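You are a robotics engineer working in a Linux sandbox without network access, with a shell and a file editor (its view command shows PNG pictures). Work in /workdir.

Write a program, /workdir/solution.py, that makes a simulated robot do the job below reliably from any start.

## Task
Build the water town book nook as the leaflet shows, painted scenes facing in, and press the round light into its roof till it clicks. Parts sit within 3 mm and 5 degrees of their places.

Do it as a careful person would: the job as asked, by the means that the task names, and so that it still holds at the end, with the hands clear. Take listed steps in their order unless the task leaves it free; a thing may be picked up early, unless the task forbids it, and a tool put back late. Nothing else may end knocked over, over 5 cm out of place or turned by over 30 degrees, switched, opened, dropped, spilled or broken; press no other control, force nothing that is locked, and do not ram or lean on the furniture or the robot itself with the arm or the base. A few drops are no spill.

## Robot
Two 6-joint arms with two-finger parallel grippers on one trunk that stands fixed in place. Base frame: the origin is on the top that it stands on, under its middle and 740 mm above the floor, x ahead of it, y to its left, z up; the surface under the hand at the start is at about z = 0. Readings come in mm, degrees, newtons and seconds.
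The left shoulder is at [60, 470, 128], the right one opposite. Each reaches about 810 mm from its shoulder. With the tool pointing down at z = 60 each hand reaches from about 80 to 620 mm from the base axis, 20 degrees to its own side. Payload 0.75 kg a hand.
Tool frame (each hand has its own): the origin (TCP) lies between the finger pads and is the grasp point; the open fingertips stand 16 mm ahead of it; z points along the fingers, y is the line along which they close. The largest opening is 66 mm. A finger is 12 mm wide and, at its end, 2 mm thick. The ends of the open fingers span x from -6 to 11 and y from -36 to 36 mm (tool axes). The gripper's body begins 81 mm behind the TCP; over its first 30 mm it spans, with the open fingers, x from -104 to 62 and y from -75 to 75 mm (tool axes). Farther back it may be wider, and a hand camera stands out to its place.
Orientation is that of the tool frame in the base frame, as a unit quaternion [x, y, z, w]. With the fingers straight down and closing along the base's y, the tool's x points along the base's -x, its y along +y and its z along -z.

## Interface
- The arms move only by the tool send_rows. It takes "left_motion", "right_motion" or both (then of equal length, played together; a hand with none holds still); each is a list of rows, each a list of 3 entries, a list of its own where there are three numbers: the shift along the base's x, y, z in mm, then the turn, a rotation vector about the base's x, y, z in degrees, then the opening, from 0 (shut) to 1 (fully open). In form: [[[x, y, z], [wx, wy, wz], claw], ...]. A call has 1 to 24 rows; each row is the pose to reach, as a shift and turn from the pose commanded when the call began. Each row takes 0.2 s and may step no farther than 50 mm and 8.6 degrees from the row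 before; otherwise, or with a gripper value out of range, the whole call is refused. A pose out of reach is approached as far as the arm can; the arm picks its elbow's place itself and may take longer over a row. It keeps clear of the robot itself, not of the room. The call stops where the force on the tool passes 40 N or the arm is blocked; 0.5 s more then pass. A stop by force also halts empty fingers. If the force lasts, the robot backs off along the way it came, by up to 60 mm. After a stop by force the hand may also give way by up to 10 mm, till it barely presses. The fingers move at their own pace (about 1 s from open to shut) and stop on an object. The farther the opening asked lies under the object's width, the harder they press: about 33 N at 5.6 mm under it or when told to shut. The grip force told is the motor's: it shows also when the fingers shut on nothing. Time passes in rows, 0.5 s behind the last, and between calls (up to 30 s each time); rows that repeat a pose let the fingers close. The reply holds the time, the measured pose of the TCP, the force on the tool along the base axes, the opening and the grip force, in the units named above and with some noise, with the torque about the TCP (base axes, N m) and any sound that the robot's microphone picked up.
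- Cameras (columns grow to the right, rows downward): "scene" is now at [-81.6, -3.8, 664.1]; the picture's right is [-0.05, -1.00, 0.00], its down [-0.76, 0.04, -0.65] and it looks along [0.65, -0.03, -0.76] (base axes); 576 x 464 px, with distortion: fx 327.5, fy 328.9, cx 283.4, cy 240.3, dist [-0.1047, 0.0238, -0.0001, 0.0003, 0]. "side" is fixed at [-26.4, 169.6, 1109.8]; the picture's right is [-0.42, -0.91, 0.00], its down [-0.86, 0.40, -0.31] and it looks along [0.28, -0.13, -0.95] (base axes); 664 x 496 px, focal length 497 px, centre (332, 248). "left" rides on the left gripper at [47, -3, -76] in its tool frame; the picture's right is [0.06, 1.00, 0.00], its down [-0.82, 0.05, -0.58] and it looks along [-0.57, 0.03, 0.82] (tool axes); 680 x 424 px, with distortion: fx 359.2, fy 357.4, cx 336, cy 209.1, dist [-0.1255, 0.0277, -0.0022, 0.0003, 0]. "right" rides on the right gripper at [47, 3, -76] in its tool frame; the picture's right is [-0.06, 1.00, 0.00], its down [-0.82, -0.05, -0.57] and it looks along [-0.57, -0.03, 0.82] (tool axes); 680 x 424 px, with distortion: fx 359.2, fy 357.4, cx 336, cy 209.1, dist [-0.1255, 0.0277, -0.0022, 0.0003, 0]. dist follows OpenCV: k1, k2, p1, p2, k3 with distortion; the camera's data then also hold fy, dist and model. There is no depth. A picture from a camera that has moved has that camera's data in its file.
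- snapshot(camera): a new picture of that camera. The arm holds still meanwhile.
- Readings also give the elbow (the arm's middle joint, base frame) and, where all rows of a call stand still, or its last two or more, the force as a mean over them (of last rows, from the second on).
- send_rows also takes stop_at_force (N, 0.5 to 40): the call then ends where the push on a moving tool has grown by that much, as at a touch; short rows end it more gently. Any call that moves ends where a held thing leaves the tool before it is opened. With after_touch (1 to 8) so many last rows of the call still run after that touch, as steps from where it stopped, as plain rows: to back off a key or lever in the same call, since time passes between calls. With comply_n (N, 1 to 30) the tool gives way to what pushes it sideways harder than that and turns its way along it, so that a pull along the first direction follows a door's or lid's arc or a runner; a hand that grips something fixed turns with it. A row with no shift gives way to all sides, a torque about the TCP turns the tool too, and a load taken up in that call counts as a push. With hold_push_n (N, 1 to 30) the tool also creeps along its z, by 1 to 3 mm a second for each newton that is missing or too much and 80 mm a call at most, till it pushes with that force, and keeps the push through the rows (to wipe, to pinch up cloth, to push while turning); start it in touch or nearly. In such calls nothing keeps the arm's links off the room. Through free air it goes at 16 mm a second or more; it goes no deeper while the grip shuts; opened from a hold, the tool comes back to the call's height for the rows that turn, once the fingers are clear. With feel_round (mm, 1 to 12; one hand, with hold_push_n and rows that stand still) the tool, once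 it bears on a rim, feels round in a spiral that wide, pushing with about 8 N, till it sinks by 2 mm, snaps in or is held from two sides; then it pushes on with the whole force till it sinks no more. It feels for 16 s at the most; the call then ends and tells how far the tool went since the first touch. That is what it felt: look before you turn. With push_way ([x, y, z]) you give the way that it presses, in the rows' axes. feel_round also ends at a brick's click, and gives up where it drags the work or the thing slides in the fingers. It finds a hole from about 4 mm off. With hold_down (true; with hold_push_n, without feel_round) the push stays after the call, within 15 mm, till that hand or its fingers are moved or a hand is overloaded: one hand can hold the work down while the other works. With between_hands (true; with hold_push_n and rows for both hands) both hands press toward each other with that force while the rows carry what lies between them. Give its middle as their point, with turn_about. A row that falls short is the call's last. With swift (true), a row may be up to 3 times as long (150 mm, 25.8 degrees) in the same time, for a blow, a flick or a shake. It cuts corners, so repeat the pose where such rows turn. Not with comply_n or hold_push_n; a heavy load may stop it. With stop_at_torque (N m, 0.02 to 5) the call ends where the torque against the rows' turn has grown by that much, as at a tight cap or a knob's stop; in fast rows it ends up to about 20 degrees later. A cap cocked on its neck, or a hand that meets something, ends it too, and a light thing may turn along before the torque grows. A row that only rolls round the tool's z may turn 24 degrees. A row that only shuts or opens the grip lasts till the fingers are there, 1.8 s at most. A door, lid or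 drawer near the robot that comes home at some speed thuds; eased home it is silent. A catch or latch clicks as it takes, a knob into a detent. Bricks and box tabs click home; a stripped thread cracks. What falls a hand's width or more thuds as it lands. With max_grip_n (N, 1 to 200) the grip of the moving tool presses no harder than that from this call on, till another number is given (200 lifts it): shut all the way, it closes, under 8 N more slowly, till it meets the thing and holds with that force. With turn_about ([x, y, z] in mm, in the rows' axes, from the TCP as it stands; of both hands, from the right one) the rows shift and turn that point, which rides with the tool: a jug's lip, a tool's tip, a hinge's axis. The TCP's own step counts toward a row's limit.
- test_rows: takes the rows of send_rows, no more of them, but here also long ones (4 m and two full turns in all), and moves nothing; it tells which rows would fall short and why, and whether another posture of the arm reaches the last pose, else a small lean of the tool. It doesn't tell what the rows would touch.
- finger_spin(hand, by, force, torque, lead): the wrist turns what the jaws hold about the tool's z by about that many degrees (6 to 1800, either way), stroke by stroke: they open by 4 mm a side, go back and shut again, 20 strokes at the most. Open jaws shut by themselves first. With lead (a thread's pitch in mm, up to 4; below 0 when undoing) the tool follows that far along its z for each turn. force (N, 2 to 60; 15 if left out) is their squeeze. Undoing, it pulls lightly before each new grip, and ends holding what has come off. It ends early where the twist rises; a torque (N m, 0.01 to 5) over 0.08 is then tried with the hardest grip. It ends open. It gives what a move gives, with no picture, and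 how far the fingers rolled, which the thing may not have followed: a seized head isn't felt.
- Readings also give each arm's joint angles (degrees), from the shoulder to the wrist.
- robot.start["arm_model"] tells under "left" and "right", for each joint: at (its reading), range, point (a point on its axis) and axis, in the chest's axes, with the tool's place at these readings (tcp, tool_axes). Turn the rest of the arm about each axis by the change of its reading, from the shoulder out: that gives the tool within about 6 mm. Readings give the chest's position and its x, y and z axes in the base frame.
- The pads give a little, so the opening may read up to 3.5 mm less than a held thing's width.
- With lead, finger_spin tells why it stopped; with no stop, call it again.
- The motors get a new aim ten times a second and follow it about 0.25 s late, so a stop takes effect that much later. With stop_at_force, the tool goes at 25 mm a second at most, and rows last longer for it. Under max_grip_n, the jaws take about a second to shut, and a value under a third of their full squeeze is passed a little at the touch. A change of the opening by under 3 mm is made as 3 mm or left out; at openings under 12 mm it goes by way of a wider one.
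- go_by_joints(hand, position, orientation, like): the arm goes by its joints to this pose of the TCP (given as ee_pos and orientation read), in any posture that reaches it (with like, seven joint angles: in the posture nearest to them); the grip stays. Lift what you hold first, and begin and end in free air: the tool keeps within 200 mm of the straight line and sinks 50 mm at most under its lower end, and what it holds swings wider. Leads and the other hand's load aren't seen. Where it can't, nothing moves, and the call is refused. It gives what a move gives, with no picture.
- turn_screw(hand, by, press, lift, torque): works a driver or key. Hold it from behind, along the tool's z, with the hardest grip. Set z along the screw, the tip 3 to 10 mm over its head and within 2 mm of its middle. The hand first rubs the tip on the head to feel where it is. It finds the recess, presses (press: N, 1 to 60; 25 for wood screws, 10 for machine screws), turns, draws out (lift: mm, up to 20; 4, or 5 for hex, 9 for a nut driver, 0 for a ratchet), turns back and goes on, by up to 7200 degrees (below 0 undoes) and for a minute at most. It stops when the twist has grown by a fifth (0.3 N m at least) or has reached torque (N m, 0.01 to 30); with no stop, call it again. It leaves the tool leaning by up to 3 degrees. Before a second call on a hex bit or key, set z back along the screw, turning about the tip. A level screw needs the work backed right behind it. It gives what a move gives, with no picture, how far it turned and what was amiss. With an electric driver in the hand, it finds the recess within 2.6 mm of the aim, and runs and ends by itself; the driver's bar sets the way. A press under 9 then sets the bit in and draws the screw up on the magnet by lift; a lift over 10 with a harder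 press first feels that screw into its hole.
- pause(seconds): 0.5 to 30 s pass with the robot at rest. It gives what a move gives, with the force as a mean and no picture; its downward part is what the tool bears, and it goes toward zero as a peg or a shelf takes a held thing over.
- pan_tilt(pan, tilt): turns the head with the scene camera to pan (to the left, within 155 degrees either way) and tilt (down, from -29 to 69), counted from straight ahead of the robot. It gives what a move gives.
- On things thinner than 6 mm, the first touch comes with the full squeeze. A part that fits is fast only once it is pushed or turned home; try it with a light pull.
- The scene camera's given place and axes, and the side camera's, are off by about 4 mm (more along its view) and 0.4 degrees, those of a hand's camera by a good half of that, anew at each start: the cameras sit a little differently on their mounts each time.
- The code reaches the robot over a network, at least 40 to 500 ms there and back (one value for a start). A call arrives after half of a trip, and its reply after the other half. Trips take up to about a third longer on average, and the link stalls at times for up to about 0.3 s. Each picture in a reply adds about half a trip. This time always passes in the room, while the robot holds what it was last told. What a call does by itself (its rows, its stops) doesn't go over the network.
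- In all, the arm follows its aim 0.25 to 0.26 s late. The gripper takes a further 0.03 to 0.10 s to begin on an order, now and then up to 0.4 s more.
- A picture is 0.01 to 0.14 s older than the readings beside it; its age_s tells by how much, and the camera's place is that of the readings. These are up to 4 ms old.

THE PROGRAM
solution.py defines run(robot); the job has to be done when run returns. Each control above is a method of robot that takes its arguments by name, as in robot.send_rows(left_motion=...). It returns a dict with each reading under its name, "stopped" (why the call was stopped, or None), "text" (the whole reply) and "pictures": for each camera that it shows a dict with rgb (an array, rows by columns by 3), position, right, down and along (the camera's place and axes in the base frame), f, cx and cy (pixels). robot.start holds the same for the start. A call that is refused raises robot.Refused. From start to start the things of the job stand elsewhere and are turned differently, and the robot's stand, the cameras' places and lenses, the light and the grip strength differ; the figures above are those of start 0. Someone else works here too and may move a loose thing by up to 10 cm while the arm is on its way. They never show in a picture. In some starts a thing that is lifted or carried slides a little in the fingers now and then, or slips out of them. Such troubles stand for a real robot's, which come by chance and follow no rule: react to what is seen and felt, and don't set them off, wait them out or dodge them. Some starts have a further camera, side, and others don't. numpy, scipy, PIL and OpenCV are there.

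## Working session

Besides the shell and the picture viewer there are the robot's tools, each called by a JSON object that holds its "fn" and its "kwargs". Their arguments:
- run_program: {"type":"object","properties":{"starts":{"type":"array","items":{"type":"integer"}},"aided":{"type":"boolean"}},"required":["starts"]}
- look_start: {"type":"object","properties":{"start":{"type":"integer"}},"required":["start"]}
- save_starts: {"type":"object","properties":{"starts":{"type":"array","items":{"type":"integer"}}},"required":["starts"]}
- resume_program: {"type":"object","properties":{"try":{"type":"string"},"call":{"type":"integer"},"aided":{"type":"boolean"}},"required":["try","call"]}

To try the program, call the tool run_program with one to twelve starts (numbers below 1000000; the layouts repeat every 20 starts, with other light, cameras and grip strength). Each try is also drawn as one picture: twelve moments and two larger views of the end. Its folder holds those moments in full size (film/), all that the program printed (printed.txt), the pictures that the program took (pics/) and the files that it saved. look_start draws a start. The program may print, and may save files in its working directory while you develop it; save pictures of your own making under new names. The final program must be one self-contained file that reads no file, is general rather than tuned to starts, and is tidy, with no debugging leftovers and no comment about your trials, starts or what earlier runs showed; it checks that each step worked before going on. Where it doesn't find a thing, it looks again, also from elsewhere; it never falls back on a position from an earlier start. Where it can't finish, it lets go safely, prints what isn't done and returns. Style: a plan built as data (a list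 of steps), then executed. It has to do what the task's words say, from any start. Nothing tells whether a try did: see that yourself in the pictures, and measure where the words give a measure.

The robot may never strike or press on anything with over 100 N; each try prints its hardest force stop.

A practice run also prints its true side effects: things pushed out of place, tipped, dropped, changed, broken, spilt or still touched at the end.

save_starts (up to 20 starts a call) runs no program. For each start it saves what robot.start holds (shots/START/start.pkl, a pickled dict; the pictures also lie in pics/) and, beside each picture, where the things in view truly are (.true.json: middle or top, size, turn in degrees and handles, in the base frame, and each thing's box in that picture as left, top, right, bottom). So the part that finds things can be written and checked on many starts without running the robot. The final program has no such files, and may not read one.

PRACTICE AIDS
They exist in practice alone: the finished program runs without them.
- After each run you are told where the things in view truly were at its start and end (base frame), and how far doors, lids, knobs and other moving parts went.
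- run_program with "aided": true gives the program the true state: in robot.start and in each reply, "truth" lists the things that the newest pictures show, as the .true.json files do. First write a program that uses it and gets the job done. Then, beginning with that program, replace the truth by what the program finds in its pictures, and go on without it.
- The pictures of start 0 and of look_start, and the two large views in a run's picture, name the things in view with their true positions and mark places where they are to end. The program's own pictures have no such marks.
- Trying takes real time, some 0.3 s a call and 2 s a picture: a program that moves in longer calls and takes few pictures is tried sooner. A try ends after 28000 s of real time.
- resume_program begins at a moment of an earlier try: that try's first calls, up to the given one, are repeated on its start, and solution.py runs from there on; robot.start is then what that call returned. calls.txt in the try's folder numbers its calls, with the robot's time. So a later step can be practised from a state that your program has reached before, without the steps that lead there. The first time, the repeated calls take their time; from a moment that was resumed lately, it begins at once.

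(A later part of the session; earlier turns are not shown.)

```bash
cd /workdir; mkdir -p dev; cat > dev/truth.py <<'E'
import json,glob
def truth(s):
    d={}
    for f in glob.glob(f'/workdir/shots/{s}/pics/*.true.json'):
        for t in json.load(open(f))['things']: d[t['name']]=t
    return d
if __name__=='__main__':
    T=[truth(s) for s in range(20)]
    names=[]
    for t in T:
        for n in t:
            if n not in names: names.append(n)
    for n in names:
        print(n)
        for s,t in enumerate(T):
            if n in t:
                x=t[n]; print('  ',s,x['centre'],x['size'],x['yaw'],x['tilt'],x['foot_top_z'], {k:v for k,v in x.items() if k not in ('name','centre','size','yaw','tilt','foot_top_z','box')})
E
python3 dev/truth.py; python3 -c "
import cv2,numpy as np
ims=[cv2.imread(f'/workdir/shots/{s}/pics/000_scene.png') for s in range(20)]
print([i.shape for i in ims])
"
```

```text
red pagoda
   0 [375.0, 115.0, 59.0] [34.0, 34.0, 100.0] -77.0 0 [9.0, 109.0] {}
   1 [392.0, 271.0, 59.0] [34.0, 34.0, 100.0] -80.0 0 [9.0, 109.0] {}
   2 [425.0, 85.0, 59.0] [34.0, 34.0, 100.0] 135.0 0 [9.0, 109.0] {}
   3 [408.0, 68.0, 59.0] [34.0, 34.0, 100.0] 61.0 0 [9.0, 109.0] {}
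   4 [300.0, 402.0, 59.0] [34.0, 34.0, 100.0] -81.0 0 [9.0, 109.0] {}
   5 [408.0, 114.0, 59.0] [34.0, 34.0, 100.0] 1.0 0 [9.0, 109.0] {}
   6 [408.0, 188.0, 59.0] [34.0, 34.0, 100.0] -96.0 0 [9.0, 109.0] {}
   7 [302.0, 291.0, 59.0] [34.0, 34.0, 100.0] 51.0 0 [9.0, 109.0] {}
   8 [368.0, 129.0, 59.0] [34.0, 34.0, 100.0] -70.0 0 [9.0, 109.0] {}
   9 [468.0, -85.0, 59.0] [34.0, 34.0, 100.0] 132.0 0 [9.0, 109.0] {}
   10 [427.0, 71.0, 59.0] [34.0, 34.0, 100.0] 24.0 0 [9.0, 109.0] {}
   11 [398.0, 160.0, 59.0] [34.0, 34.0, 100.0] 136.0 0 [9.0, 109.0] {}
   12 [444.0, -42.0, 59.0] [34.0, 34.0, 100.0] -161.0 0 [9.0, 109.0] {}
   13 [324.0, 132.0, 59.0] [34.0, 34.0, 100.0] -25.0 0 [9.0, 109.0] {}
   14 [303.0, 91.0, 59.0] [34.0, 34.0, 100.0] 28.0 0 [9.0, 109.0] {}
   15 [518.0, 245.0, 50.0] [34.0, 34.0, 100.0] -148.0 0 [0.0, 100.0] {}
   16 [518.0, 267.0, 50.0] [34.0, 34.0, 100.0] -126.0 0 [0.0, 100.0] {}
   17 [312.0, 59.0, 59.0] [34.0, 34.0, 100.0] -176.0 0 [9.0, 109.0] {}
   18 [484.0, -19.0, 59.0] [34.0, 34.0, 100.0] -20.0 0 [9.0, 109.0] {}
   19 [399.0, 95.0, 59.0] [34.0, 34.0, 100.0] 70.0 0 [9.0, 109.0] {}
willow tree
   0 [468.0, -12.0, 27.0] [36.0, 36.0, 96.0] 126.0 91 [5.0, 50.0] {}
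   1 [613.0, 444.0, 18.0] [36.0, 36.0, 96.0] 24.0 91 [-7.0, 44.0] {}
   2 [440.0, -68.0, 27.0] [36.0, 36.0, 96.0] -10.0 91 [2.0, 53.0] {}
   3 [368.0, 255.0, 27.0] [36.0, 36.0, 96.0] 36.0 91 [8.0, 46.0] {}
   4 [605.0, 204.0, 18.0] [36.0, 36.0, 96.0] 175.0 91 [-5.0, 42.0] {}
   5 [360.0, 282.0, 27.0] [36.0, 36.0, 96.0] 46.0 91 [8.0, 46.0] {}
   6 [365.0, 300.0, 27.0] [36.0, 36.0, 96.0] 28.0 91 [8.0, 46.0] {}
   7 [390.0, 216.0, 27.0] [36.0, 36.0, 96.0] 95.0 91 [8.0, 46.0] {}
   8 [398.0, 266.0, 27.0] [36.0, 36.0, 96.0] -167.0 91 [4.0, 51.0] {}
   9 [623.0, 199.0, 18.0] [36.0, 36.0, 96.0] -177.0 91 [-8.0, 44.0] {}
   10 [333.0, 213.0, 27.0] [36.0, 36.0, 96.0] 146.0 91 [5.0, 50.0] {}
   11 [481.0, 344.0, 27.0] [36.0, 36.0, 96.0] -130.0 91 [8.0, 46.0] {}
   12 [359.0, 136.0, 28.0] [36.0, 36.0, 96.0] 36.0 92 [8.0, 48.0] {}
   13 [365.0, 212.0, 27.0] [36.0, 36.0, 96.0] 94.0 91 [8.0, 46.0] {}
   14 [462.0, -11.0, 27.0] [36.0, 36.0, 96.0] -42.0 91 [3.0, 52.0] {}
   15 [409.0, 205.0, 27.0] [36.0, 36.0, 96.0] 57.0 91 [8.0, 46.0] {}
   16 [355.0, 313.0, 27.0] [36.0, 36.0, 96.0] 95.0 91 [8.0, 46.0] {}
   17 [424.0, 81.0, 27.0] [36.0, 36.0, 96.0] -160.0 91 [8.0, 46.0] {}
   18 [334.0, 125.0, 27.0] [36.0, 36.0, 96.0] -124.0 91 [5.0, 48.0] {}
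   19 [399.0, 162.0, 27.0] [36.0, 36.0, 96.0] -78.0 91 [8.0, 46.0] {}
lamp post
   0 [255.0, 100.0, 48.0] [15.0, 15.0, 78.0] -90.0 0 [9.0, 87.0] {}
   1 [255.0, 100.0, 48.0] [15.0, 15.0, 78.0] -90.0 0 [9.0, 87.0] {}
   2 [255.0, 100.0, 48.0] [15.0, 15.0, 78.0] -90.0 0 [9.0, 87.0] {}
   3 [255.0, 100.0, 48.0] [15.0, 15.0, 78.0] -90.0 0 [9.0, 87.0] {}
   4 [255.0, 200.0, 48.0] [15.0, 15.0, 78.0] -90.0 0 [9.0, 87.0] {}
   5 [255.0, 100.0, 48.0] [15.0, 15.0, 78.0] -90.0 0 [9.0, 87.0] {}
   6 [255.0, 100.0, 48.0] [15.0, 15.0, 78.0] -90.0 0 [9.0, 87.0] {}
   7 [255.0, 100.0, 48.0] [15.0, 15.0, 78.0] -90.0 0 [9.0, 87.0] {}
   8 [255.0, 150.0, 48.0] [15.0, 15.0, 78.0] -90.0 0 [9.0, 87.0] {}
   9 [255.0, 50.0, 48.0] [15.0, 15.0, 78.0] -90.0 0 [9.0, 87.0] {}
   10 [255.0, 100.0, 48.0] [15.0, 15.0, 78.0] -90.0 0 [9.0, 87.0] {}
   11 [255.0, 100.0, 48.0] [15.0, 15.0, 78.0] -90.0 0 [9.0, 87.0] {}
   12 [255.0, 100.0, 48.0] [15.0, 15.0, 78.0] -90.0 0 [9.0, 87.0] {}
   13 [255.0, 100.0, 48.0] [15.0, 15.0, 78.0] -90.0 0 [9.0, 87.0] {}
   14 [255.0, 100.0, 48.0] [15.0, 15.0, 78.0] -90.0 0 [9.0, 87.0] {}
   15 [255.0, 100.0, 48.0] [15.0, 15.0, 78.0] -90.0 0 [9.0, 87.0] {}
   16 [255.0, 200.0, 48.0] [15.0, 15.0, 78.0] -90.0 0 [9.0, 87.0] {}
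   17 [255.0, 100.0, 48.0] [15.0, 15.0, 78.0] -90.0 0 [9.0, 87.0] {}
   18 [255.0, 100.0, 48.0] [15.0, 15.0, 78.0] -90.0 0 [9.0, 87.0] {}
   19 [255.0, 100.0, 48.0] [15.0, 15.0, 78.0] -90.0 0 [9.0, 87.0] {}
canal boat
   0 [171.0, 178.0, 19.0] [18.0, 44.0, 37.0] -112.0 0 [0.0, 37.0] {}
   1 [200.0, 322.0, 19.0] [18.0, 44.0, 37.0] -156.0 0 [0.0, 37.0] {}
   2 [144.0, -139.0, 19.0] [18.0, 44.0, 37.0] -116.0 0 [0.0, 37.0] {}
   3 [164.0, 79.0, 19.0] [18.0, 44.0, 37.0] 176.0 0 [0.0, 37.0] {}
   4 [264.0, 303.0, 28.0] [18.0, 44.0, 37.0] -109.0 0 [9.0, 46.0] {}
   5 [102.0, 96.0, 19.0] [18.0, 44.0, 37.0] 99.0 0 [0.0, 37.0] {}
   6 [202.0, 211.0, 19.0] [18.0, 44.0, 37.0] -117.0 0 [0.0, 37.0] {}
   7 [85.0, 80.0, 19.0] [18.0, 44.0, 37.0] -68.0 0 [0.0, 37.0] {}
   8 [203.0, 345.0, 19.0] [18.0, 44.0, 37.0] -180.0 0 [0.0, 37.0] {}
   9 [241.0, 145.0, 28.0] [18.0, 44.0, 37.0] 61.0 0 [9.0, 46.0] {}
   10 [157.0, 79.0, 19.0] [18.0, 44.0, 37.0] -25.0 0 [0.0, 37.0] {}
   11 [233.0, 264.0, 28.0] [18.0, 44.0, 37.0] 135.0 0 [9.0, 46.0] {}
   12 [148.0, -97.0, 19.0] [18.0, 44.0, 37.0] 103.0 0 [0.0, 37.0] {}
   13 [236.0, 317.0, 28.0] [18.0, 44.0, 37.0] 117.0 0 [9.0, 46.0] {}
   14 [115.0, -58.0, 19.0] [18.0, 44.0, 37.0] -106.0 0 [0.0, 37.0] {}
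   15 [183.0, 198.0, 19.0] [18.0, 44.0, 37.0] 48.0 0 [0.0, 37.0] {}
   16 [189.0, 251.0, 9.0] [18.0, 44.0, 37.0] -21.0 90 [0.0, 18.0] {}
   17 [241.0, 223.0, 28.0] [18.0, 44.0, 37.0] 97.0 0 [9.0, 46.0] {}
   18 [256.0, 401.0, 10.0] [18.0, 44.0, 37.0] -69.0 101 [-2.0, 22.0] {}
   19 [227.0, 206.0, 28.0] [18.0, 44.0, 37.0] -141.0 0 [9.0, 46.0] {}
arched bridge
   0 [189.0, -173.0, 28.0] [80.0, 20.0, 46.0] -34.0 9 [-1.0, 56.0] {}
   1 [227.0, -195.0, 28.0] [80.0, 20.0, 46.0] -174.0 9 [-1.0, 56.0] {}
   2 [206.0, -211.0, 28.0] [80.0, 20.0, 46.0] -102.0 9 [-1.0, 56.0] {}
   3 [287.0, -195.0, 32.0] [80.0, 20.0, 46.0] -105.0 0 [9.0, 55.0] {}
   4 [223.0, -94.0, 28.0] [80.0, 20.0, 46.0] -175.0 9 [-1.0, 56.0] {}
   5 [219.0, -213.0, 28.0] [80.0, 20.0, 46.0] 21.0 9 [-1.0, 56.0] {}
   6 [202.0, -193.0, 23.0] [80.0, 20.0, 46.0] 85.0 0 [0.0, 46.0] {}
   7 [184.0, -224.0, 28.0] [80.0, 20.0, 46.0] -180.0 9 [-1.0, 56.0] {}
   8 [203.0, -182.0, 28.0] [80.0, 20.0, 46.0] -7.0 9 [-1.0, 56.0] {}
   9 [176.0, -234.0, 23.0] [80.0, 20.0, 46.0] 63.0 0 [0.0, 46.0] {}
   10 [176.0, -182.0, 23.0] [80.0, 20.0, 46.0] -156.0 0 [0.0, 46.0] {}
   11 [170.0, -153.0, 23.0] [80.0, 20.0, 46.0] 23.0 0 [0.0, 46.0] {}
   12 [183.0, -288.0, 23.0] [80.0, 20.0, 46.0] 120.0 0 [0.0, 46.0] {}
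   13 [280.0, -157.0, 32.0] [80.0, 20.0, 46.0] -175.0 0 [9.0, 55.0] {}
   14 [206.0, -180.0, 28.0] [80.0, 20.0, 46.0] -177.0 9 [-1.0, 56.0] {}
   15 [216.0, -159.0, 28.0] [80.0, 20.0, 46.0] -119.0 9 [-1.0, 56.0] {}
   16 [219.0, -100.0, 32.0] [80.0, 20.0, 46.0] 74.0 0 [9.0, 55.0] {}
   17 [231.0, -177.0, 32.0] [80.0, 20.0, 46.0] 95.0 0 [9.0, 55.0] {}
   18 [171.0, -165.0, 23.0] [80.0, 20.0, 46.0] -73.0 0 [0.0, 46.0] {}
   19 [286.0, -151.0, 32.0] [80.0, 20.0, 46.0] 75.0 0 [9.0, 55.0] {}
night sky panel
   0 [475.0, 100.0, 91.0] [105.0, 5.0, 164.0] -90.0 0 [9.0, 173.0] {}
   1 [475.0, 100.0, 91.0] [105.0, 5.0, 164.0] -90.0 0 [9.0, 173.0] {}
   2 [475.0, 100.0, 91.0] [105.0, 5.0, 164.0] -90.0 0 [9.0, 173.0] {}
   3 [475.0, 100.0, 91.0] [105.0, 5.0, 164.0] -90.0 0 [9.0, 173.0] {}
   4 [475.0, 200.0, 91.0] [105.0, 5.0, 164.0] -90.0 0 [9.0, 173.0] {}
   5 [475.0, 100.0, 91.0] [105.0, 5.0, 164.0] -90.0 0 [9.0, 173.0] {}
   6 [475.0, 100.0, 91.0] [105.0, 5.0, 164.0] -90.0 0 [9.0, 173.0] {}
   7 [475.0, 100.0, 91.0] [105.0, 5.0, 164.0] -90.0 0 [9.0, 173.0] {}
   8 [475.0, 150.0, 91.0] [105.0, 5.0, 164.0] -90.0 0 [9.0, 173.0] {}
   9 [475.0, 50.0, 91.0] [105.0, 5.0, 164.0] -90.0 0 [9.0, 173.0] {}
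   10 [475.0, 100.0, 91.0] [105.0, 5.0, 164.0] -90.0 0 [9.0, 173.0] {}
   11 [475.0, 100.0, 91.0] [105.0, 5.0, 164.0] -90.0 0 [9.0, 173.0] {}
   12 [475.0, 100.0, 91.0] [105.0, 5.0, 164.0] -90.0 0 [9.0, 173.0] {}
   13 [475.0, 100.0, 91.0] [105.0, 5.0, 164.0] -90.0 0 [9.0, 173.0] {}
   14 [475.0, 100.0, 91.0] [105.0, 5.0, 164.0] -90.0 0 [9.0, 173.0] {}
   15 [475.0, 100.0, 91.0] [105.0, 5.0, 164.0] -90.0 0 [9.0, 173.0] {}
   16 [475.0, 200.0, 91.0] [105.0, 5.0, 164.0] -90.0 0 [9.0, 173.0] {}
   17 [475.0, 100.0, 91.0] [105.0, 5.0, 164.0] -90.0 0 [9.0, 173.0] {}
   18 [475.0, 100.0, 91.0] [105.0, 5.0, 164.0] -90.0 0 [9.0, 173.0] {}
   19 [475.0, 100.0, 91.0] [105.0, 5.0, 164.0] -90.0 0 [9.0, 173.0] {}
moon gate panel
   0 [475.0, 250.0, 91.0] [105.0, 5.0, 164.0] -90.0 0 [9.0, 173.0] {}
   1 [475.0, 250.0, 91.0] [105.0, 5.0, 164.0] -90.0 0 [9.0, 173.0] {}
   2 [475.0, 250.0, 91.0] [105.0, 5.0, 164.0] -90.0 0 [9.0, 173.0] {}
   3 [475.0, 250.0, 91.0] [105.0, 5.0, 164.0] -90.0 0 [9.0, 173.0] {}
   4 [475.0, 350.0, 91.0] [105.0, 5.0, 164.0] -90.0 0 [9.0, 173.0] {}
   5 [475.0, 250.0, 91.0] [105.0, 5.0, 164.0] -90.0 0 [9.0, 173.0] {}
   6 [475.0, 250.0, 91.0] [105.0, 5.0, 164.0] -90.0 0 [9.0, 173.0] {}
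   7 [475.0, 250.0, 91.0] [105.0, 5.0, 164.0] -90.0 0 [9.0, 173.0] {}
   8 [475.0, 300.0, 91.0] [105.0, 5.0, 164.0] -90.0 0 [9.0, 173.0] {}
   9 [475.0, 200.0, 91.0] [105.0, 5.0, 164.0] -90.0 0 [9.0, 173.0] {}
   10 [475.0, 250.0, 91.0] [105.0, 5.0, 164.0] -90.0 0 [9.0, 173.0] {}
   11 [475.0, 250.0, 91.0] [105.0, 5.0, 164.0] -90.0 0 [9.0, 173.0] {}
   12 [475.0, 250.0, 91.0] [105.0, 5.0, 164.0] -90.0 0 [9.0, 173.0] {}
   13 [475.0, 250.0, 91.0] [105.0, 5.0, 164.0] -90.0 0 [9.0, 173.0] {}
   14 [475.0, 250.0, 91.0] [105.0, 5.0, 164.0] -90.0 0 [9.0, 173.0] {}
   15 [475.0, 250.0, 91.0] [105.0, 5.0, 164.0] -90.0 0 [9.0, 173.0] {}
   16 [475.0, 350.0, 91.0] [105.0, 5.0, 164.0] -90.0 0 [9.0, 173.0] {}
   17 [475.0, 250.0, 91.0] [105.0, 5.0, 164.0] -90.0 0 [9.0, 173.0] {}
   18 [475.0, 250.0, 91.0] [105.0, 5.0, 164.0] -90.0 0 [9.0, 173.0] {}
   19 [475.0, 250.0, 91.0] [105.0, 5.0, 164.0] -90.0 0 [9.0, 173.0] {}
green side wall
   0 [350.0, 350.0, 91.0] [5.0, 150.0, 164.0] -90.0 0 [9.0, 173.0] {}
   1 [350.0, 350.0, 91.0] [5.0, 150.0, 164.0] -90.0 0 [9.0, 173.0] {}
   2 [350.0, 350.0, 91.0] [5.0, 150.0, 164.0] -90.0 0 [9.0, 173.0] {}
   3 [350.0, 350.0, 91.0] [5.0, 150.0, 164.0] -90.0 0 [9.0, 173.0] {}
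   4 [350.0, 450.0, 91.0] [5.0, 150.0, 164.0] -90.0 0 [9.0, 173.0] {}
   5 [350.0, 350.0, 91.0] [5.0, 150.0, 164.0] -90.0 0 [9.0, 173.0] {}
   6 [350.0, 350.0, 91.0] [5.0, 150.0, 164.0] -90.0 0 [9.0, 173.0] {}
   7 [350.0, 350.0, 91.0] [5.0, 150.0, 164.0] -90.0 0 [9.0, 173.0] {}
   8 [350.0, 400.0, 91.0] [5.0, 150.0, 164.0] -90.0 0 [9.0, 173.0] {}
   9 [350.0, 300.0, 91.0] [5.0, 150.0, 164.0] -90.0 0 [9.0, 173.0] {}
   10 [350.0, 350.0, 91.0] [5.0, 150.0, 164.0] -90.0 0 [9.0, 173.0] {}
   11 [350.0, 350.0, 91.0] [5.0, 150.0, 164.0] -90.0 0 [9.0, 173.0] {}
   12 [350.0, 350.0, 91.0] [5.0, 150.0, 164.0] -90.0 0 [9.0, 173.0] {}
   13 [350.0, 350.0, 91.0] [5.0, 150.0, 164.0] -90.0 0 [9.0, 173.0] {}
   14 [350.0, 350.0, 91.0] [5.0, 150.0, 164.0] -90.0 0 [9.0, 173.0] {}
   15 [350.0, 350.0, 91.0] [5.0, 150.0, 164.0] -90.0 0 [9.0, 173.0] {}
   16 [350.0, 450.0, 91.0] [5.0, 150.0, 164.0] -90.0 0 [9.0, 173.0] {}
   17 [350.0, 350.0, 91.0] [5.0, 150.0, 164.0] -90.0 0 [9.0, 173.0] {}
   18 [350.0, 350.0, 91.0] [5.0, 150.0, 164.0] -90.0 0 [9.0, 173.0] {}
   19 [350.0, 350.0, 91.0] [5.0, 150.0, 164.0] -90.0 0 [9.0, 173.0] {}
red side wall
   0 [360.0, -420.0, 91.0] [5.0, 150.0, 164.0] 90.0 0 [9.0, 173.0] {}
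   1 [360.0, -420.0, 91.0] [5.0, 150.0, 164.0] 90.0 0 [9.0, 173.0] {}
   2 [360.0, -420.0, 91.0] [5.0, 150.0, 164.0] 90.0 0 [9.0, 173.0] {}
   3 [360.0, -420.0, 91.0] [5.0, 150.0, 164.0] 90.0 0 [9.0, 173.0] {}
   4 [360.0, -320.0, 91.0] [5.0, 150.0, 164.0] 90.0 0 [9.0, 173.0] {}
   5 [360.0, -420.0, 91.0] [5.0, 150.0, 164.0] 90.0 0 [9.0, 173.0] {}
   6 [360.0, -420.0, 91.0] [5.0, 150.0, 164.0] 90.0 0 [9.0, 173.0] {}
   7 [360.0, -420.0, 91.0] [5.0, 150.0, 164.0] 90.0 0 [9.0, 173.0] {}
   8 [360.0, -370.0, 91.0] [5.0, 150.0, 164.0] 90.0 0 [9.0, 173.0] {}
   9 [360.0, -470.0, 91.0] [5.0, 150.0, 164.0] 90.0 0 [9.0, 173.0] {}
   10 [360.0, -420.0, 91.0] [5.0, 150.0, 164.0] 90.0 0 [9.0, 173.0] {}
   11 [360.0, -420.0, 91.0] [5.0, 150.0, 164.0] 90.0 0 [9.0, 173.0] {}
   12 [360.0, -420.0, 91.0] [5.0, 150.0, 164.0] 90.0 0 [9.0, 173.0] {}
   13 [360.0, -420.0, 91.0] [5.0, 150.0, 164.0] 90.0 0 [9.0, 173.0] {}
   14 [360.0, -420.0, 91.0] [5.0, 150.0, 164.0] 90.0 0 [9.0, 173.0] {}
   15 [360.0, -420.0, 91.0] [5.0, 150.0, 164.0] 90.0 0 [9.0, 173.0] {}
   16 [360.0, -320.0, 91.0] [5.0, 150.0, 164.0] 90.0 0 [9.0, 173.0] {}
   17 [360.0, -420.0, 91.0] [5.0, 150.0, 164.0] 90.0 0 [9.0, 173.0] {}
   18 [360.0, -420.0, 91.0] [5.0, 150.0, 164.0] 90.0 0 [9.0, 173.0] {}
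   19 [360.0, -420.0, 91.0] [5.0, 150.0, 164.0] 90.0 0 [9.0, 173.0] {}
lantern beam
   0 [450.0, -207.0, 31.0] [105.0, 15.0, 44.0] 10.0 0 [9.0, 53.0] {}
   1 [463.0, -193.0, 31.0] [105.0, 15.0, 44.0] -145.0 0 [9.0, 53.0] {}
   2 [478.0, -176.0, 31.0] [105.0, 15.0, 44.0] -109.0 0 [9.0, 53.0] {}
   3 [451.0, -225.0, 31.0] [105.0, 15.0, 44.0] -88.0 0 [9.0, 53.0] {}
   4 [361.0, -364.0, 22.0] [105.0, 15.0, 44.0] 3.0 0 [0.0, 44.0] {}
   5 [392.0, -178.0, 31.0] [105.0, 15.0, 44.0] -105.0 0 [9.0, 53.0] {}
   6 [357.0, -477.0, 22.0] [105.0, 15.0, 44.0] -153.0 0 [0.0, 44.0] {}
   7 [323.0, -371.0, 31.0] [105.0, 15.0, 44.0] -157.0 0 [9.0, 53.0] {}
   8 [340.0, -460.0, 22.0] [105.0, 15.0, 44.0] -30.0 0 [0.0, 44.0] {}
   9 [382.0, -281.0, 31.0] [105.0, 15.0, 44.0] -13.0 0 [9.0, 53.0] {}
   10 [412.0, -169.0, 31.0] [105.0, 15.0, 44.0] -102.0 0 [9.0, 53.0] {}
   11 [406.0, -179.0, 31.0] [105.0, 15.0, 44.0] 111.0 0 [9.0, 53.0] {}
   12 [374.0, -225.0, 31.0] [105.0, 15.0, 44.0] 6.0 0 [9.0, 53.0] {}
   13 [481.0, -336.0, 31.0] [105.0, 15.0, 44.0] -109.0 0 [9.0, 53.0] {}
   14 [444.0, -195.0, 31.0] [105.0, 15.0, 44.0] -53.0 0 [9.0, 53.0] {}
   15 [494.0, -218.0, 31.0] [105.0, 15.0, 44.0] 77.0 0 [9.0, 53.0] {}
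   16 [342.0, -373.0, 22.0] [105.0, 15.0, 44.0] 2.0 0 [0.0, 44.0] {}
   17 [489.0, -213.0, 31.0] [105.0, 15.0, 44.0] 74.0 0 [9.0, 53.0] {}
   18 [371.0, -176.0, 31.0] [105.0, 15.0, 44.0] 70.0 0 [9.0, 53.0] {}
   19 [442.0, -131.0, 31.0] [105.0, 15.0, 44.0] -177.0 0 [9.0, 53.0] {}
nook roof
   0 [330.0, -325.0, 23.0] [119.0, 175.0, 28.0] -90.0 0 [9.0, 37.0] {}
   1 [330.0, -325.0, 23.0] [119.0, 175.0, 28.0] -90.0 0 [9.0, 37.0] {}
   2 [330.0, -325.0, 23.0] [119.0, 175.0, 28.0] -90.0 0 [9.0, 37.0] {}
   3 [330.0, -325.0, 23.0] [119.0, 175.0, 28.0] -90.0 0 [9.0, 37.0] {}
   4 [393.0, -191.0, 23.0] [119.0, 175.0, 28.0] -61.0 0 [9.0, 37.0] {}
   5 [330.0, -325.0, 23.0] [119.0, 175.0, 28.0] -90.0 0 [9.0, 37.0] {}
   6 [330.0, -325.0, 23.0] [119.0, 175.0, 28.0] -90.0 0 [9.0, 37.0] {}
   7 [440.0, -201.0, 23.0] [119.0, 175.0, 28.0] 1.0 0 [9.0, 37.0] {}
   8 [330.0, -275.0, 23.0] [119.0, 175.0, 28.0] -90.0 0 [9.0, 37.0] {}
   9 [330.0, -375.0, 23.0] [119.0, 175.0, 28.0] -90.0 0 [9.0, 37.0] {}
   10 [330.0, -325.0, 23.0] [119.0, 175.0, 28.0] -90.0 0 [9.0, 37.0] {}
   11 [330.0, -325.0, 23.0] [119.0, 175.0, 28.0] -90.0 0 [9.0, 37.0] {}
   12 [356.0, -328.0, 23.0] [119.0, 175.0, 28.0] -84.0 0 [9.0, 37.0] {}
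   13 [330.0, -325.0, 23.0] [119.0, 175.0, 28.0] -90.0 0 [9.0, 37.0] {}
   14 [363.0, -329.0, 23.0] [119.0, 175.0, 28.0] 83.0 0 [9.0, 37.0] {}
   15 [330.0, -325.0, 23.0] [119.0, 175.0, 28.0] -90.0 0 [9.0, 37.0] {}
   16 [330.0, -225.0, 23.0] [119.0, 175.0, 28.0] -90.0 0 [9.0, 37.0] {}
   17 [330.0, -325.0, 23.0] [119.0, 175.0, 28.0] -90.0 0 [9.0, 37.0] {}
   18 [330.0, -325.0, 23.0] [119.0, 175.0, 28.0] -90.0 0 [9.0, 37.0] {}
   19 [330.0, -325.0, 23.0] [119.0, 175.0, 28.0] -90.0 0 [9.0, 37.0] {}
round light
   0 [355.0, 397.0, 19.0] [40.0, 40.0, 26.0] -25.0 21 [-3.0, 41.0] {}
   1 [319.0, 294.0, 22.0] [40.0, 40.0, 26.0] 174.0 0 [9.0, 36.0] {}
   2 [429.0, 271.0, 22.0] [40.0, 40.0, 26.0] -111.0 0 [9.0, 36.0] {}
   3 [394.0, 183.0, 22.0] [40.0, 40.0, 26.0] -70.0 0 [9.0, 36.0] {}
   4 [412.0, 396.0, 22.0] [40.0, 40.0, 26.0] 170.0 0 [9.0, 36.0] {}
   5 [359.0, 205.0, 22.0] [40.0, 40.0, 26.0] 172.0 0 [9.0, 36.0] {}
   6 [506.0, 340.0, 22.0] [40.0, 40.0, 26.0] 5.0 0 [9.0, 36.0] {}
   7 [293.0, 174.0, 22.0] [40.0, 40.0, 26.0] 108.0 0 [9.0, 36.0] {}
   8 [321.0, 285.0, 22.0] [40.0, 40.0, 26.0] -36.0 0 [9.0, 36.0] {}
   9 [412.0, 90.0, 22.0] [40.0, 40.0, 26.0] -99.0 0 [9.0, 36.0] {}
   10 [423.0, 252.0, 22.0] [40.0, 40.0, 26.0] 140.0 0 [9.0, 36.0] {}
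   11 [424.0, 278.0, 22.0] [40.0, 40.0, 26.0] 81.0 0 [9.0, 36.0] {}
   12 [467.0, 371.0, 22.0] [40.0, 40.0, 26.0] 20.0 0 [9.0, 36.0] {}
   13 [304.0, 297.0, 22.0] [40.0, 40.0, 26.0] 82.0 0 [9.0, 36.0] {}
   14 [414.0, 67.0, 22.0] [40.0, 40.0, 26.0] 16.0 0 [9.0, 36.0] {}
   15 [324.0, 271.0, 22.0] [40.0, 40.0, 26.0] -108.0 0 [9.0, 36.0] {}
   16 [388.0, 221.0, 22.0] [40.0, 40.0, 26.0] 158.0 0 [9.0, 36.0] {}
   17 [326.0, 293.0, 22.0] [40.0, 40.0, 26.0] 40.0 0 [9.0, 36.0] {}
   18 [370.0, 269.0, 22.0] [40.0, 40.0, 26.0] 105.0 0 [9.0, 36.0] {}
   19 [477.0, 393.0, 20.0] [40.0, 40.0, 26.0] -151.0 27 [-4.0, 45.0] {}
nook plinth
   0 [320.0, -35.0, 20.0] [124.0, 180.0, 22.0] -90.0 0 [9.0, 31.0] {}
   1 [320.0, -35.0, 20.0] [124.0, 180.0, 22.0] -90.0 0 [9.0, 31.0] {}
   2 [320.0, -35.0, 20.0] [124.0, 180.0, 22.0] -90.0 0 [9.0, 31.0] {}
   3 [320.0, -35.0, 20.0] [124.0, 180.0, 22.0] -90.0 0 [9.0, 31.0] {}
   4 [320.0, 65.0, 20.0] [124.0, 180.0, 22.0] -90.0 0 [9.0, 31.0] {}
   5 [320.0, -35.0, 20.0] [124.0, 180.0, 22.0] -90.0 0 [9.0, 31.0] {}
   6 [320.0, -35.0, 20.0] [124.0, 180.0, 22.0] -90.0 0 [9.0, 31.0] {}
   7 [320.0, -35.0, 20.0] [124.0, 180.0, 22.0] -90.0 0 [9.0, 31.0] {}
   8 [320.0, 15.0, 20.0] [124.0, 180.0, 22.0] -90.0 0 [9.0, 31.0] {}
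   9 [320.0, -85.0, 20.0] [124.0, 180.0, 22.0] -90.0 0 [9.0, 31.0] {}
   10 [320.0, -35.0, 20.0] [124.0, 180.0, 22.0] -90.0 0 [9.0, 31.0] {}
   11 [320.0, -35.0, 20.0] [124.0, 180.0, 22.0] -90.0 0 [9.0, 31.0] {}
   12 [320.0, -35.0, 20.0] [124.0, 180.0, 22.0] -90.0 0 [9.0, 31.0] {}
   13 [320.0, -35.0, 20.0] [124.0, 180.0, 22.0] -90.0 0 [9.0, 31.0] {}
   14 [320.0, -35.0, 20.0] [124.0, 180.0, 22.0] -90.0 0 [9.0, 31.0] {}
   15 [320.0, -35.0, 20.0] [124.0, 180.0, 22.0] -90.0 0 [9.0, 31.0] {}
   16 [320.0, 65.0, 20.0] [124.0, 180.0, 22.0] -90.0 0 [9.0, 31.0] {}
   17 [320.0, -35.0, 20.0] [124.0, 180.0, 22.0] -90.0 0 [9.0, 31.0] {}
   18 [320.0, -35.0, 20.0] [124.0, 180.0, 22.0] -90.0 0 [9.0, 31.0] {}
   19 [320.0, -35.0, 20.0] [124.0, 180.0, 22.0] -90.0 0 [9.0, 31.0] {}
nook kit board
   0 [360.0, -35.0, 28.0] [840.0, 300.0, 56.0] -90.0 0 [0.0, 56.0] {}
   1 [360.0, -35.0, 28.0] [840.0, 300.0, 56.0] -90.0 0 [0.0, 56.0] {}
   2 [360.0, -35.0, 28.0] [840.0, 300.0, 56.0] -90.0 0 [0.0, 56.0] {}
   3 [360.0, -35.0, 28.0] [840.0, 300.0, 56.0] -90.0 0 [0.0, 56.0] {}
   4 [360.0, 65.0, 28.0] [840.0, 300.0, 56.0] -90.0 0 [0.0, 56.0] {}
   5 [360.0, -35.0, 28.0] [840.0, 300.0, 56.0] -90.0 0 [0.0, 56.0] {}
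   6 [360.0, -35.0, 28.0] [840.0, 300.0, 56.0] -90.0 0 [0.0, 56.0] {}
   7 [360.0, -35.0, 28.0] [840.0, 300.0, 56.0] -90.0 0 [0.0, 56.0] {}
   8 [360.0, 15.0, 28.0] [840.0, 300.0, 56.0] -90.0 0 [0.0, 56.0] {}
   9 [360.0, -85.0, 28.0] [840.0, 300.0, 56.0] -90.0 0 [0.0, 56.0] {}
   10 [360.0, -35.0, 28.0] [840.0, 300.0, 56.0] -90.0 0 [0.0, 56.0] {}
   11 [360.0, -35.0, 28.0] [840.0, 300.0, 56.0] -90.0 0 [0.0, 56.0] {}
   12 [360.0, -35.0, 28.0] [840.0, 300.0, 56.0] -90.0 0 [0.0, 56.0] {}
   13 [360.0, -35.0, 28.0] [840.0, 300.0, 56.0] -90.0 0 [0.0, 56.0] {}
   14 [360.0, -35.0, 28.0] [840.0, 300.0, 56.0] -90.0 0 [0.0, 56.0] {}
   15 [360.0, -35.0, 28.0] [840.0, 300.0, 56.0] -90.0 0 [0.0, 56.0] {}
   16 [360.0, 65.0, 28.0] [840.0, 300.0, 56.0] -90.0 0 [0.0, 56.0] {}
   17 [360.0, -35.0, 28.0] [840.0, 300.0, 56.0] -90.0 0 [0.0, 56.0] {}
   18 [360.0, -35.0, 28.0] [840.0, 300.0, 56.0] -90.0 0 [0.0, 56.0] {}
   19 [360.0, -35.0, 28.0] [840.0, 300.0, 56.0] -90.0 0 [0.0, 56.0] {}
book nook leaflet
   0 [625.0, -235.0, 133.0] [420.0, 193.0, 265.0] -90.0 0 [0.0, 265.0] {}
   1 [625.0, -235.0, 133.0] [420.0, 193.0, 265.0] -90.0 0 [0.0, 265.0] {}
   2 [625.0, -235.0, 133.0] [420.0, 193.0, 265.0] -90.0 0 [0.0, 265.0] {}
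   3 [625.0, -235.0, 133.0] [420.0, 193.0, 265.0] -90.0 0 [0.0, 265.0] {}
   4 [625.0, -135.0, 133.0] [420.0, 193.0, 265.0] -90.0 0 [0.0, 265.0] {}
   5 [625.0, -235.0, 133.0] [420.0, 193.0, 265.0] -90.0 0 [0.0, 265.0] {}
   6 [626.0, -240.0, 133.0] [420.0, 193.0, 265.0] -89.0 0 [0.0, 265.0] {}
   7 [625.0, -235.0, 133.0] [420.0, 193.0, 265.0] -90.0 0 [0.0, 265.0] {}
   8 [625.0, -185.0, 133.0] [420.0, 193.0, 265.0] -90.0 0 [0.0, 265.0] {}
   9 [625.0, -285.0, 133.0] [420.0, 193.0, 265.0] -90.0 0 [0.0, 265.0] {}
   10 [625.0, -235.0, 133.0] [420.0, 193.0, 265.0] -90.0 0 [0.0, 265.0] {}
   11 [625.0, -235.0, 133.0] [420.0, 193.0, 265.0] -90.0 0 [0.0, 265.0] {}
   12 [625.0, -235.0, 133.0] [420.0, 193.0, 265.0] -90.0 0 [0.0, 265.0] {}
   13 [624.0, -249.0, 133.0] [420.0, 193.0, 265.0] -90.0 0 [0.0, 265.0] {}
   14 [625.0, -235.0, 133.0] [420.0, 193.0, 265.0] -90.0 0 [0.0, 265.0] {}
   15 [625.0, -235.0, 133.0] [420.0, 193.0, 265.0] -90.0 0 [0.0, 265.0] {}
   16 [625.0, -132.0, 133.0] [420.0, 193.0, 265.0] -90.0 0 [0.0, 265.0] {}
   17 [625.0, -235.0, 133.0] [420.0, 193.0, 265.0] -90.0 0 [0.0, 265.0] {}
   18 [625.0, -235.0, 133.0] [420.0, 193.0, 265.0] -90.0 0 [0.0, 265.0] {}
   19 [625.0, -235.0, 133.0] [420.0, 193.0, 265.0] -90.0 0 [0.0, 265.0] {}
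[(464, 576, 3), (464, 576, 3), (464, 576, 3), (464, 576, 3), (464, 576, 3), (464, 576, 3), (464, 576, 3), (464, 576, 3), (464, 576, 3), (464, 576, 3), (464, 576, 3), (464, 576, 3), (464, 576, 3), (464, 576, 3), (464, 576, 3), (464, 576, 3), (464, 576, 3), (464, 576, 3), (464, 576, 3), (464, 576, 3)]
```

```bash
cd /workdir; mkdir -p v; python3 -c "
import cv2,numpy as np
for k in range(2):
    ims=[cv2.imread(f'/workdir/shots/{s}/pics/000_scene.png')[90:400] for s in range(k*9,k*9+9)]
    cv2.imwrite(f'v/m{k}.png',np.vstack([np.hstack(ims[i*3:i*3+3]) for i in range(3)]))
im=cv2.imread('shots/0/pics/000_scene.png')
cv2.imwrite('v/a.png',cv2.resize(im[90:400,60:520],None,fx=3,fy=3,interpolation=cv2.INTER_CUBIC))
"
```

```text
(no output)
```

View /workdir/v/m0.png

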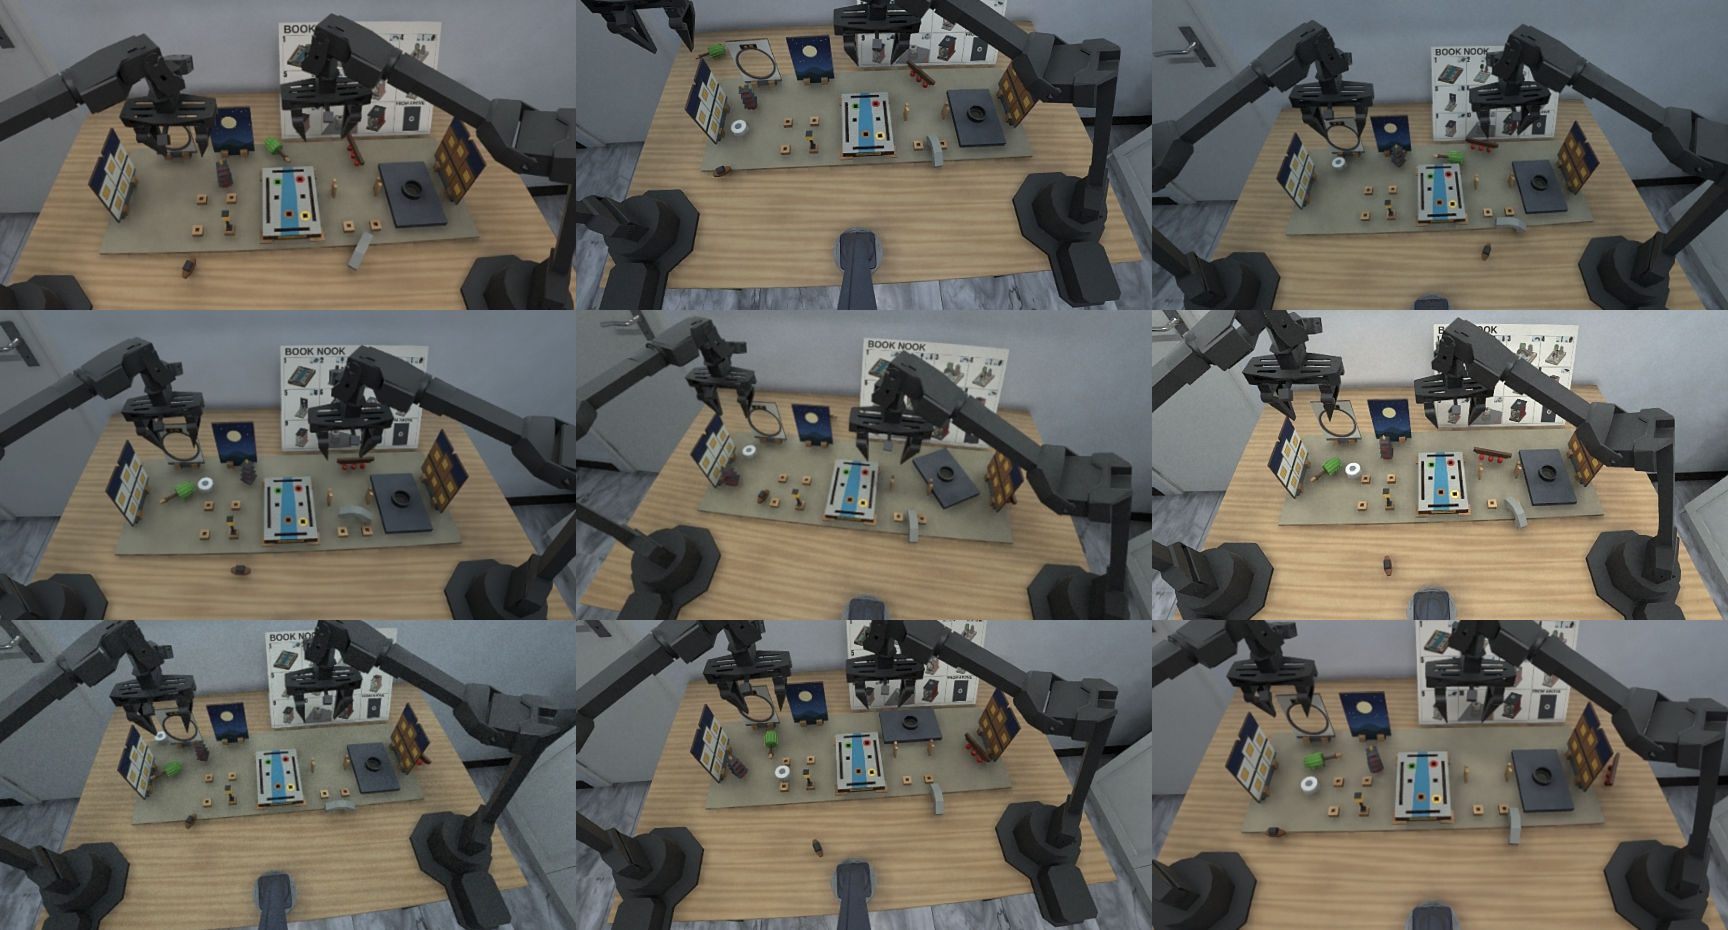

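View /workdir/v/a.png

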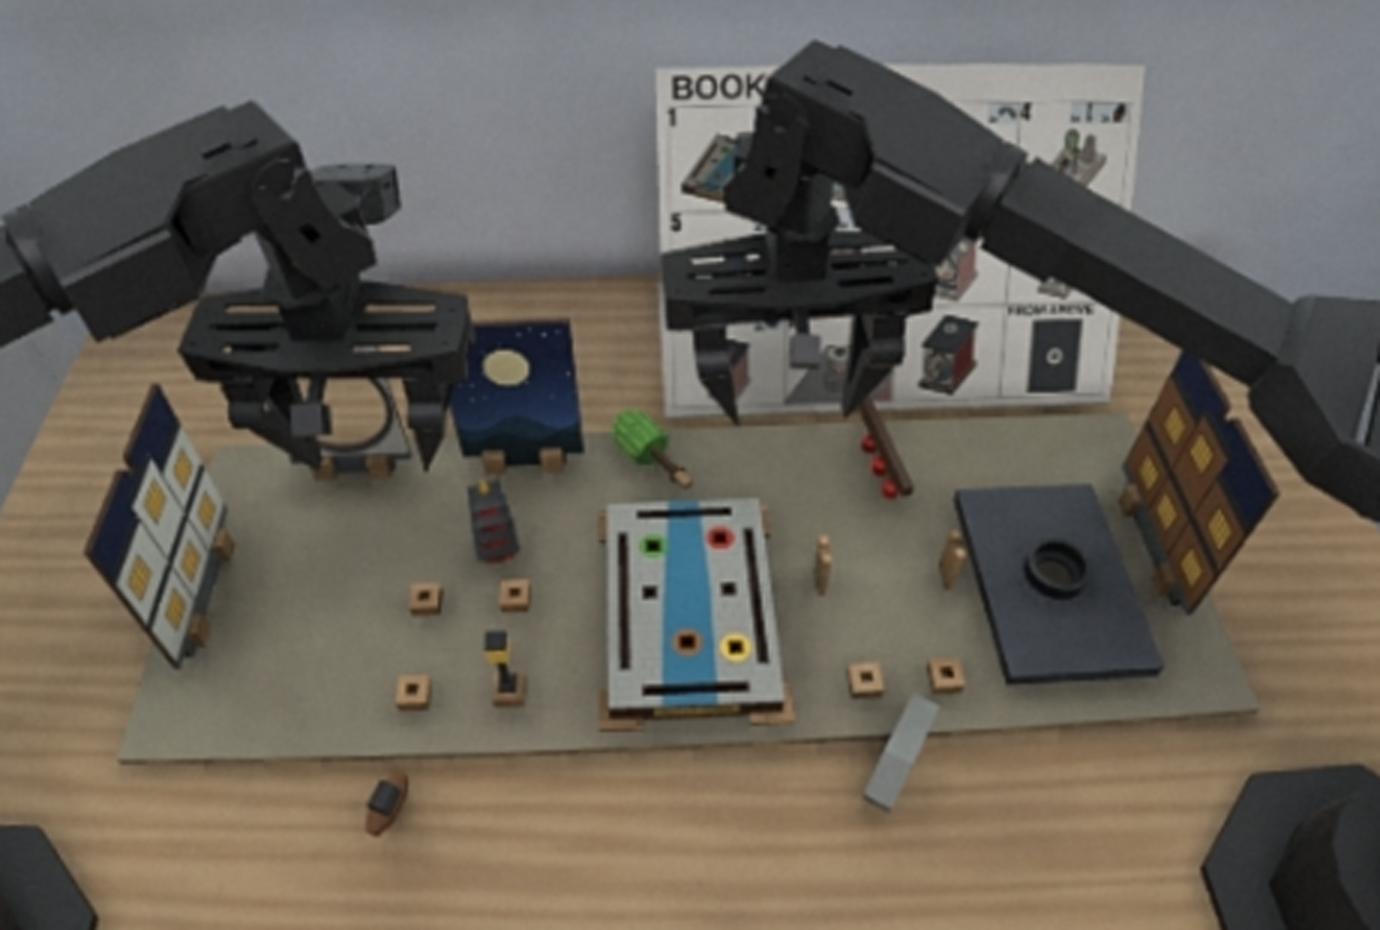

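```bash
cd /workdir; cat > solution.py <<'E'
import numpy as np, pickle
from scipy.spatial.transform import Rotation as R
from PIL import Image

class Arm:
    def __init__(s, robot, hand):
        s.r=robot; s.h=hand
        s.p=np.array(robot.start[hand+'_ee_pos']); s.R=R.from_quat(robot.start[hand+'_orientation']); s.c=1.0
    def go(s,p,Rt=None,c=None,**kw):
        p=np.array(p,float); Rt=s.R if Rt is None else Rt; c=s.c if c is None else c
        while True:
            d=p-s.p; w=np.degrees((Rt*s.R.inv()).as_rotvec())
            n=max(1,int(np.ceil(max(np.linalg.norm(d)/30,np.linalg.norm(w)/7))))
            m=min(n,22)
            rows=[[list(d*(i+1)/n),list(w*(i+1)/n),c] for i in range(m)]
            rows+= [rows[-1]]*2
            rep=s.r.send_rows(**{s.h+'_motion':rows},**kw)
            s.p=s.p+d*m/n; s.R=R.from_rotvec(np.radians(w*m/n))*s.R; s.c=c
            if m==n or rep['stopped']: break
        print(s.h,'cmd',s.p.round(1),'got',rep[s.h+'_ee_pos'],'rot err',np.degrees((R.from_quat(rep[s.h+'_orientation'])*s.R.inv()).as_rotvec()).round(1),rep['stopped'],rep[s.h+'_wrist_force'],list(rep['pictures']), rep['clock'])
        return rep

DOWN=R.from_quat([0,1,0,0])
def ori(yaw,pitch=0):
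    return R.from_euler('z',yaw,degrees=True)*R.from_euler('y',-pitch,degrees=True)*DOWN

def run(robot):
    L=Arm(robot,'left'); Rr=Arm(robot,'right')
    print([m for m in dir(robot) if not m.startswith('_')])
    r=L.go([250,330,300],ori(0))
    print(r['text'])
    r=Rr.go([200,-330,300],ori(0))
    r=robot.snapshot(camera='scene')
    print(r['text'])
    r=robot.pan_tilt(pan=-18,tilt=38)
    print(r['text'],list(r['pictures']))
    robot.snapshot(camera='scene')
    for p,o in [([430,-235,260],ori(0,20)),([470,-130,250],ori(0,20)),([470,-235,250],ori(0,20)),([470,-340,250],ori(0,20)),
                ([510,-340,260],ori(0,20)),([510,-235,260],ori(0,20)),([510,-130,260],ori(0,20)),
                ([510,-130,200],ori(0,15)),([510,-235,200],ori(0,15)),([510,-320,220],ori(0,15)),
                ([470,-235,150],ori(0,15)),([470,-130,130],ori(0,15))]:
        Rr.go(p,o)
        robot.snapshot(camera='right')
E
```

```text
(no output)
```

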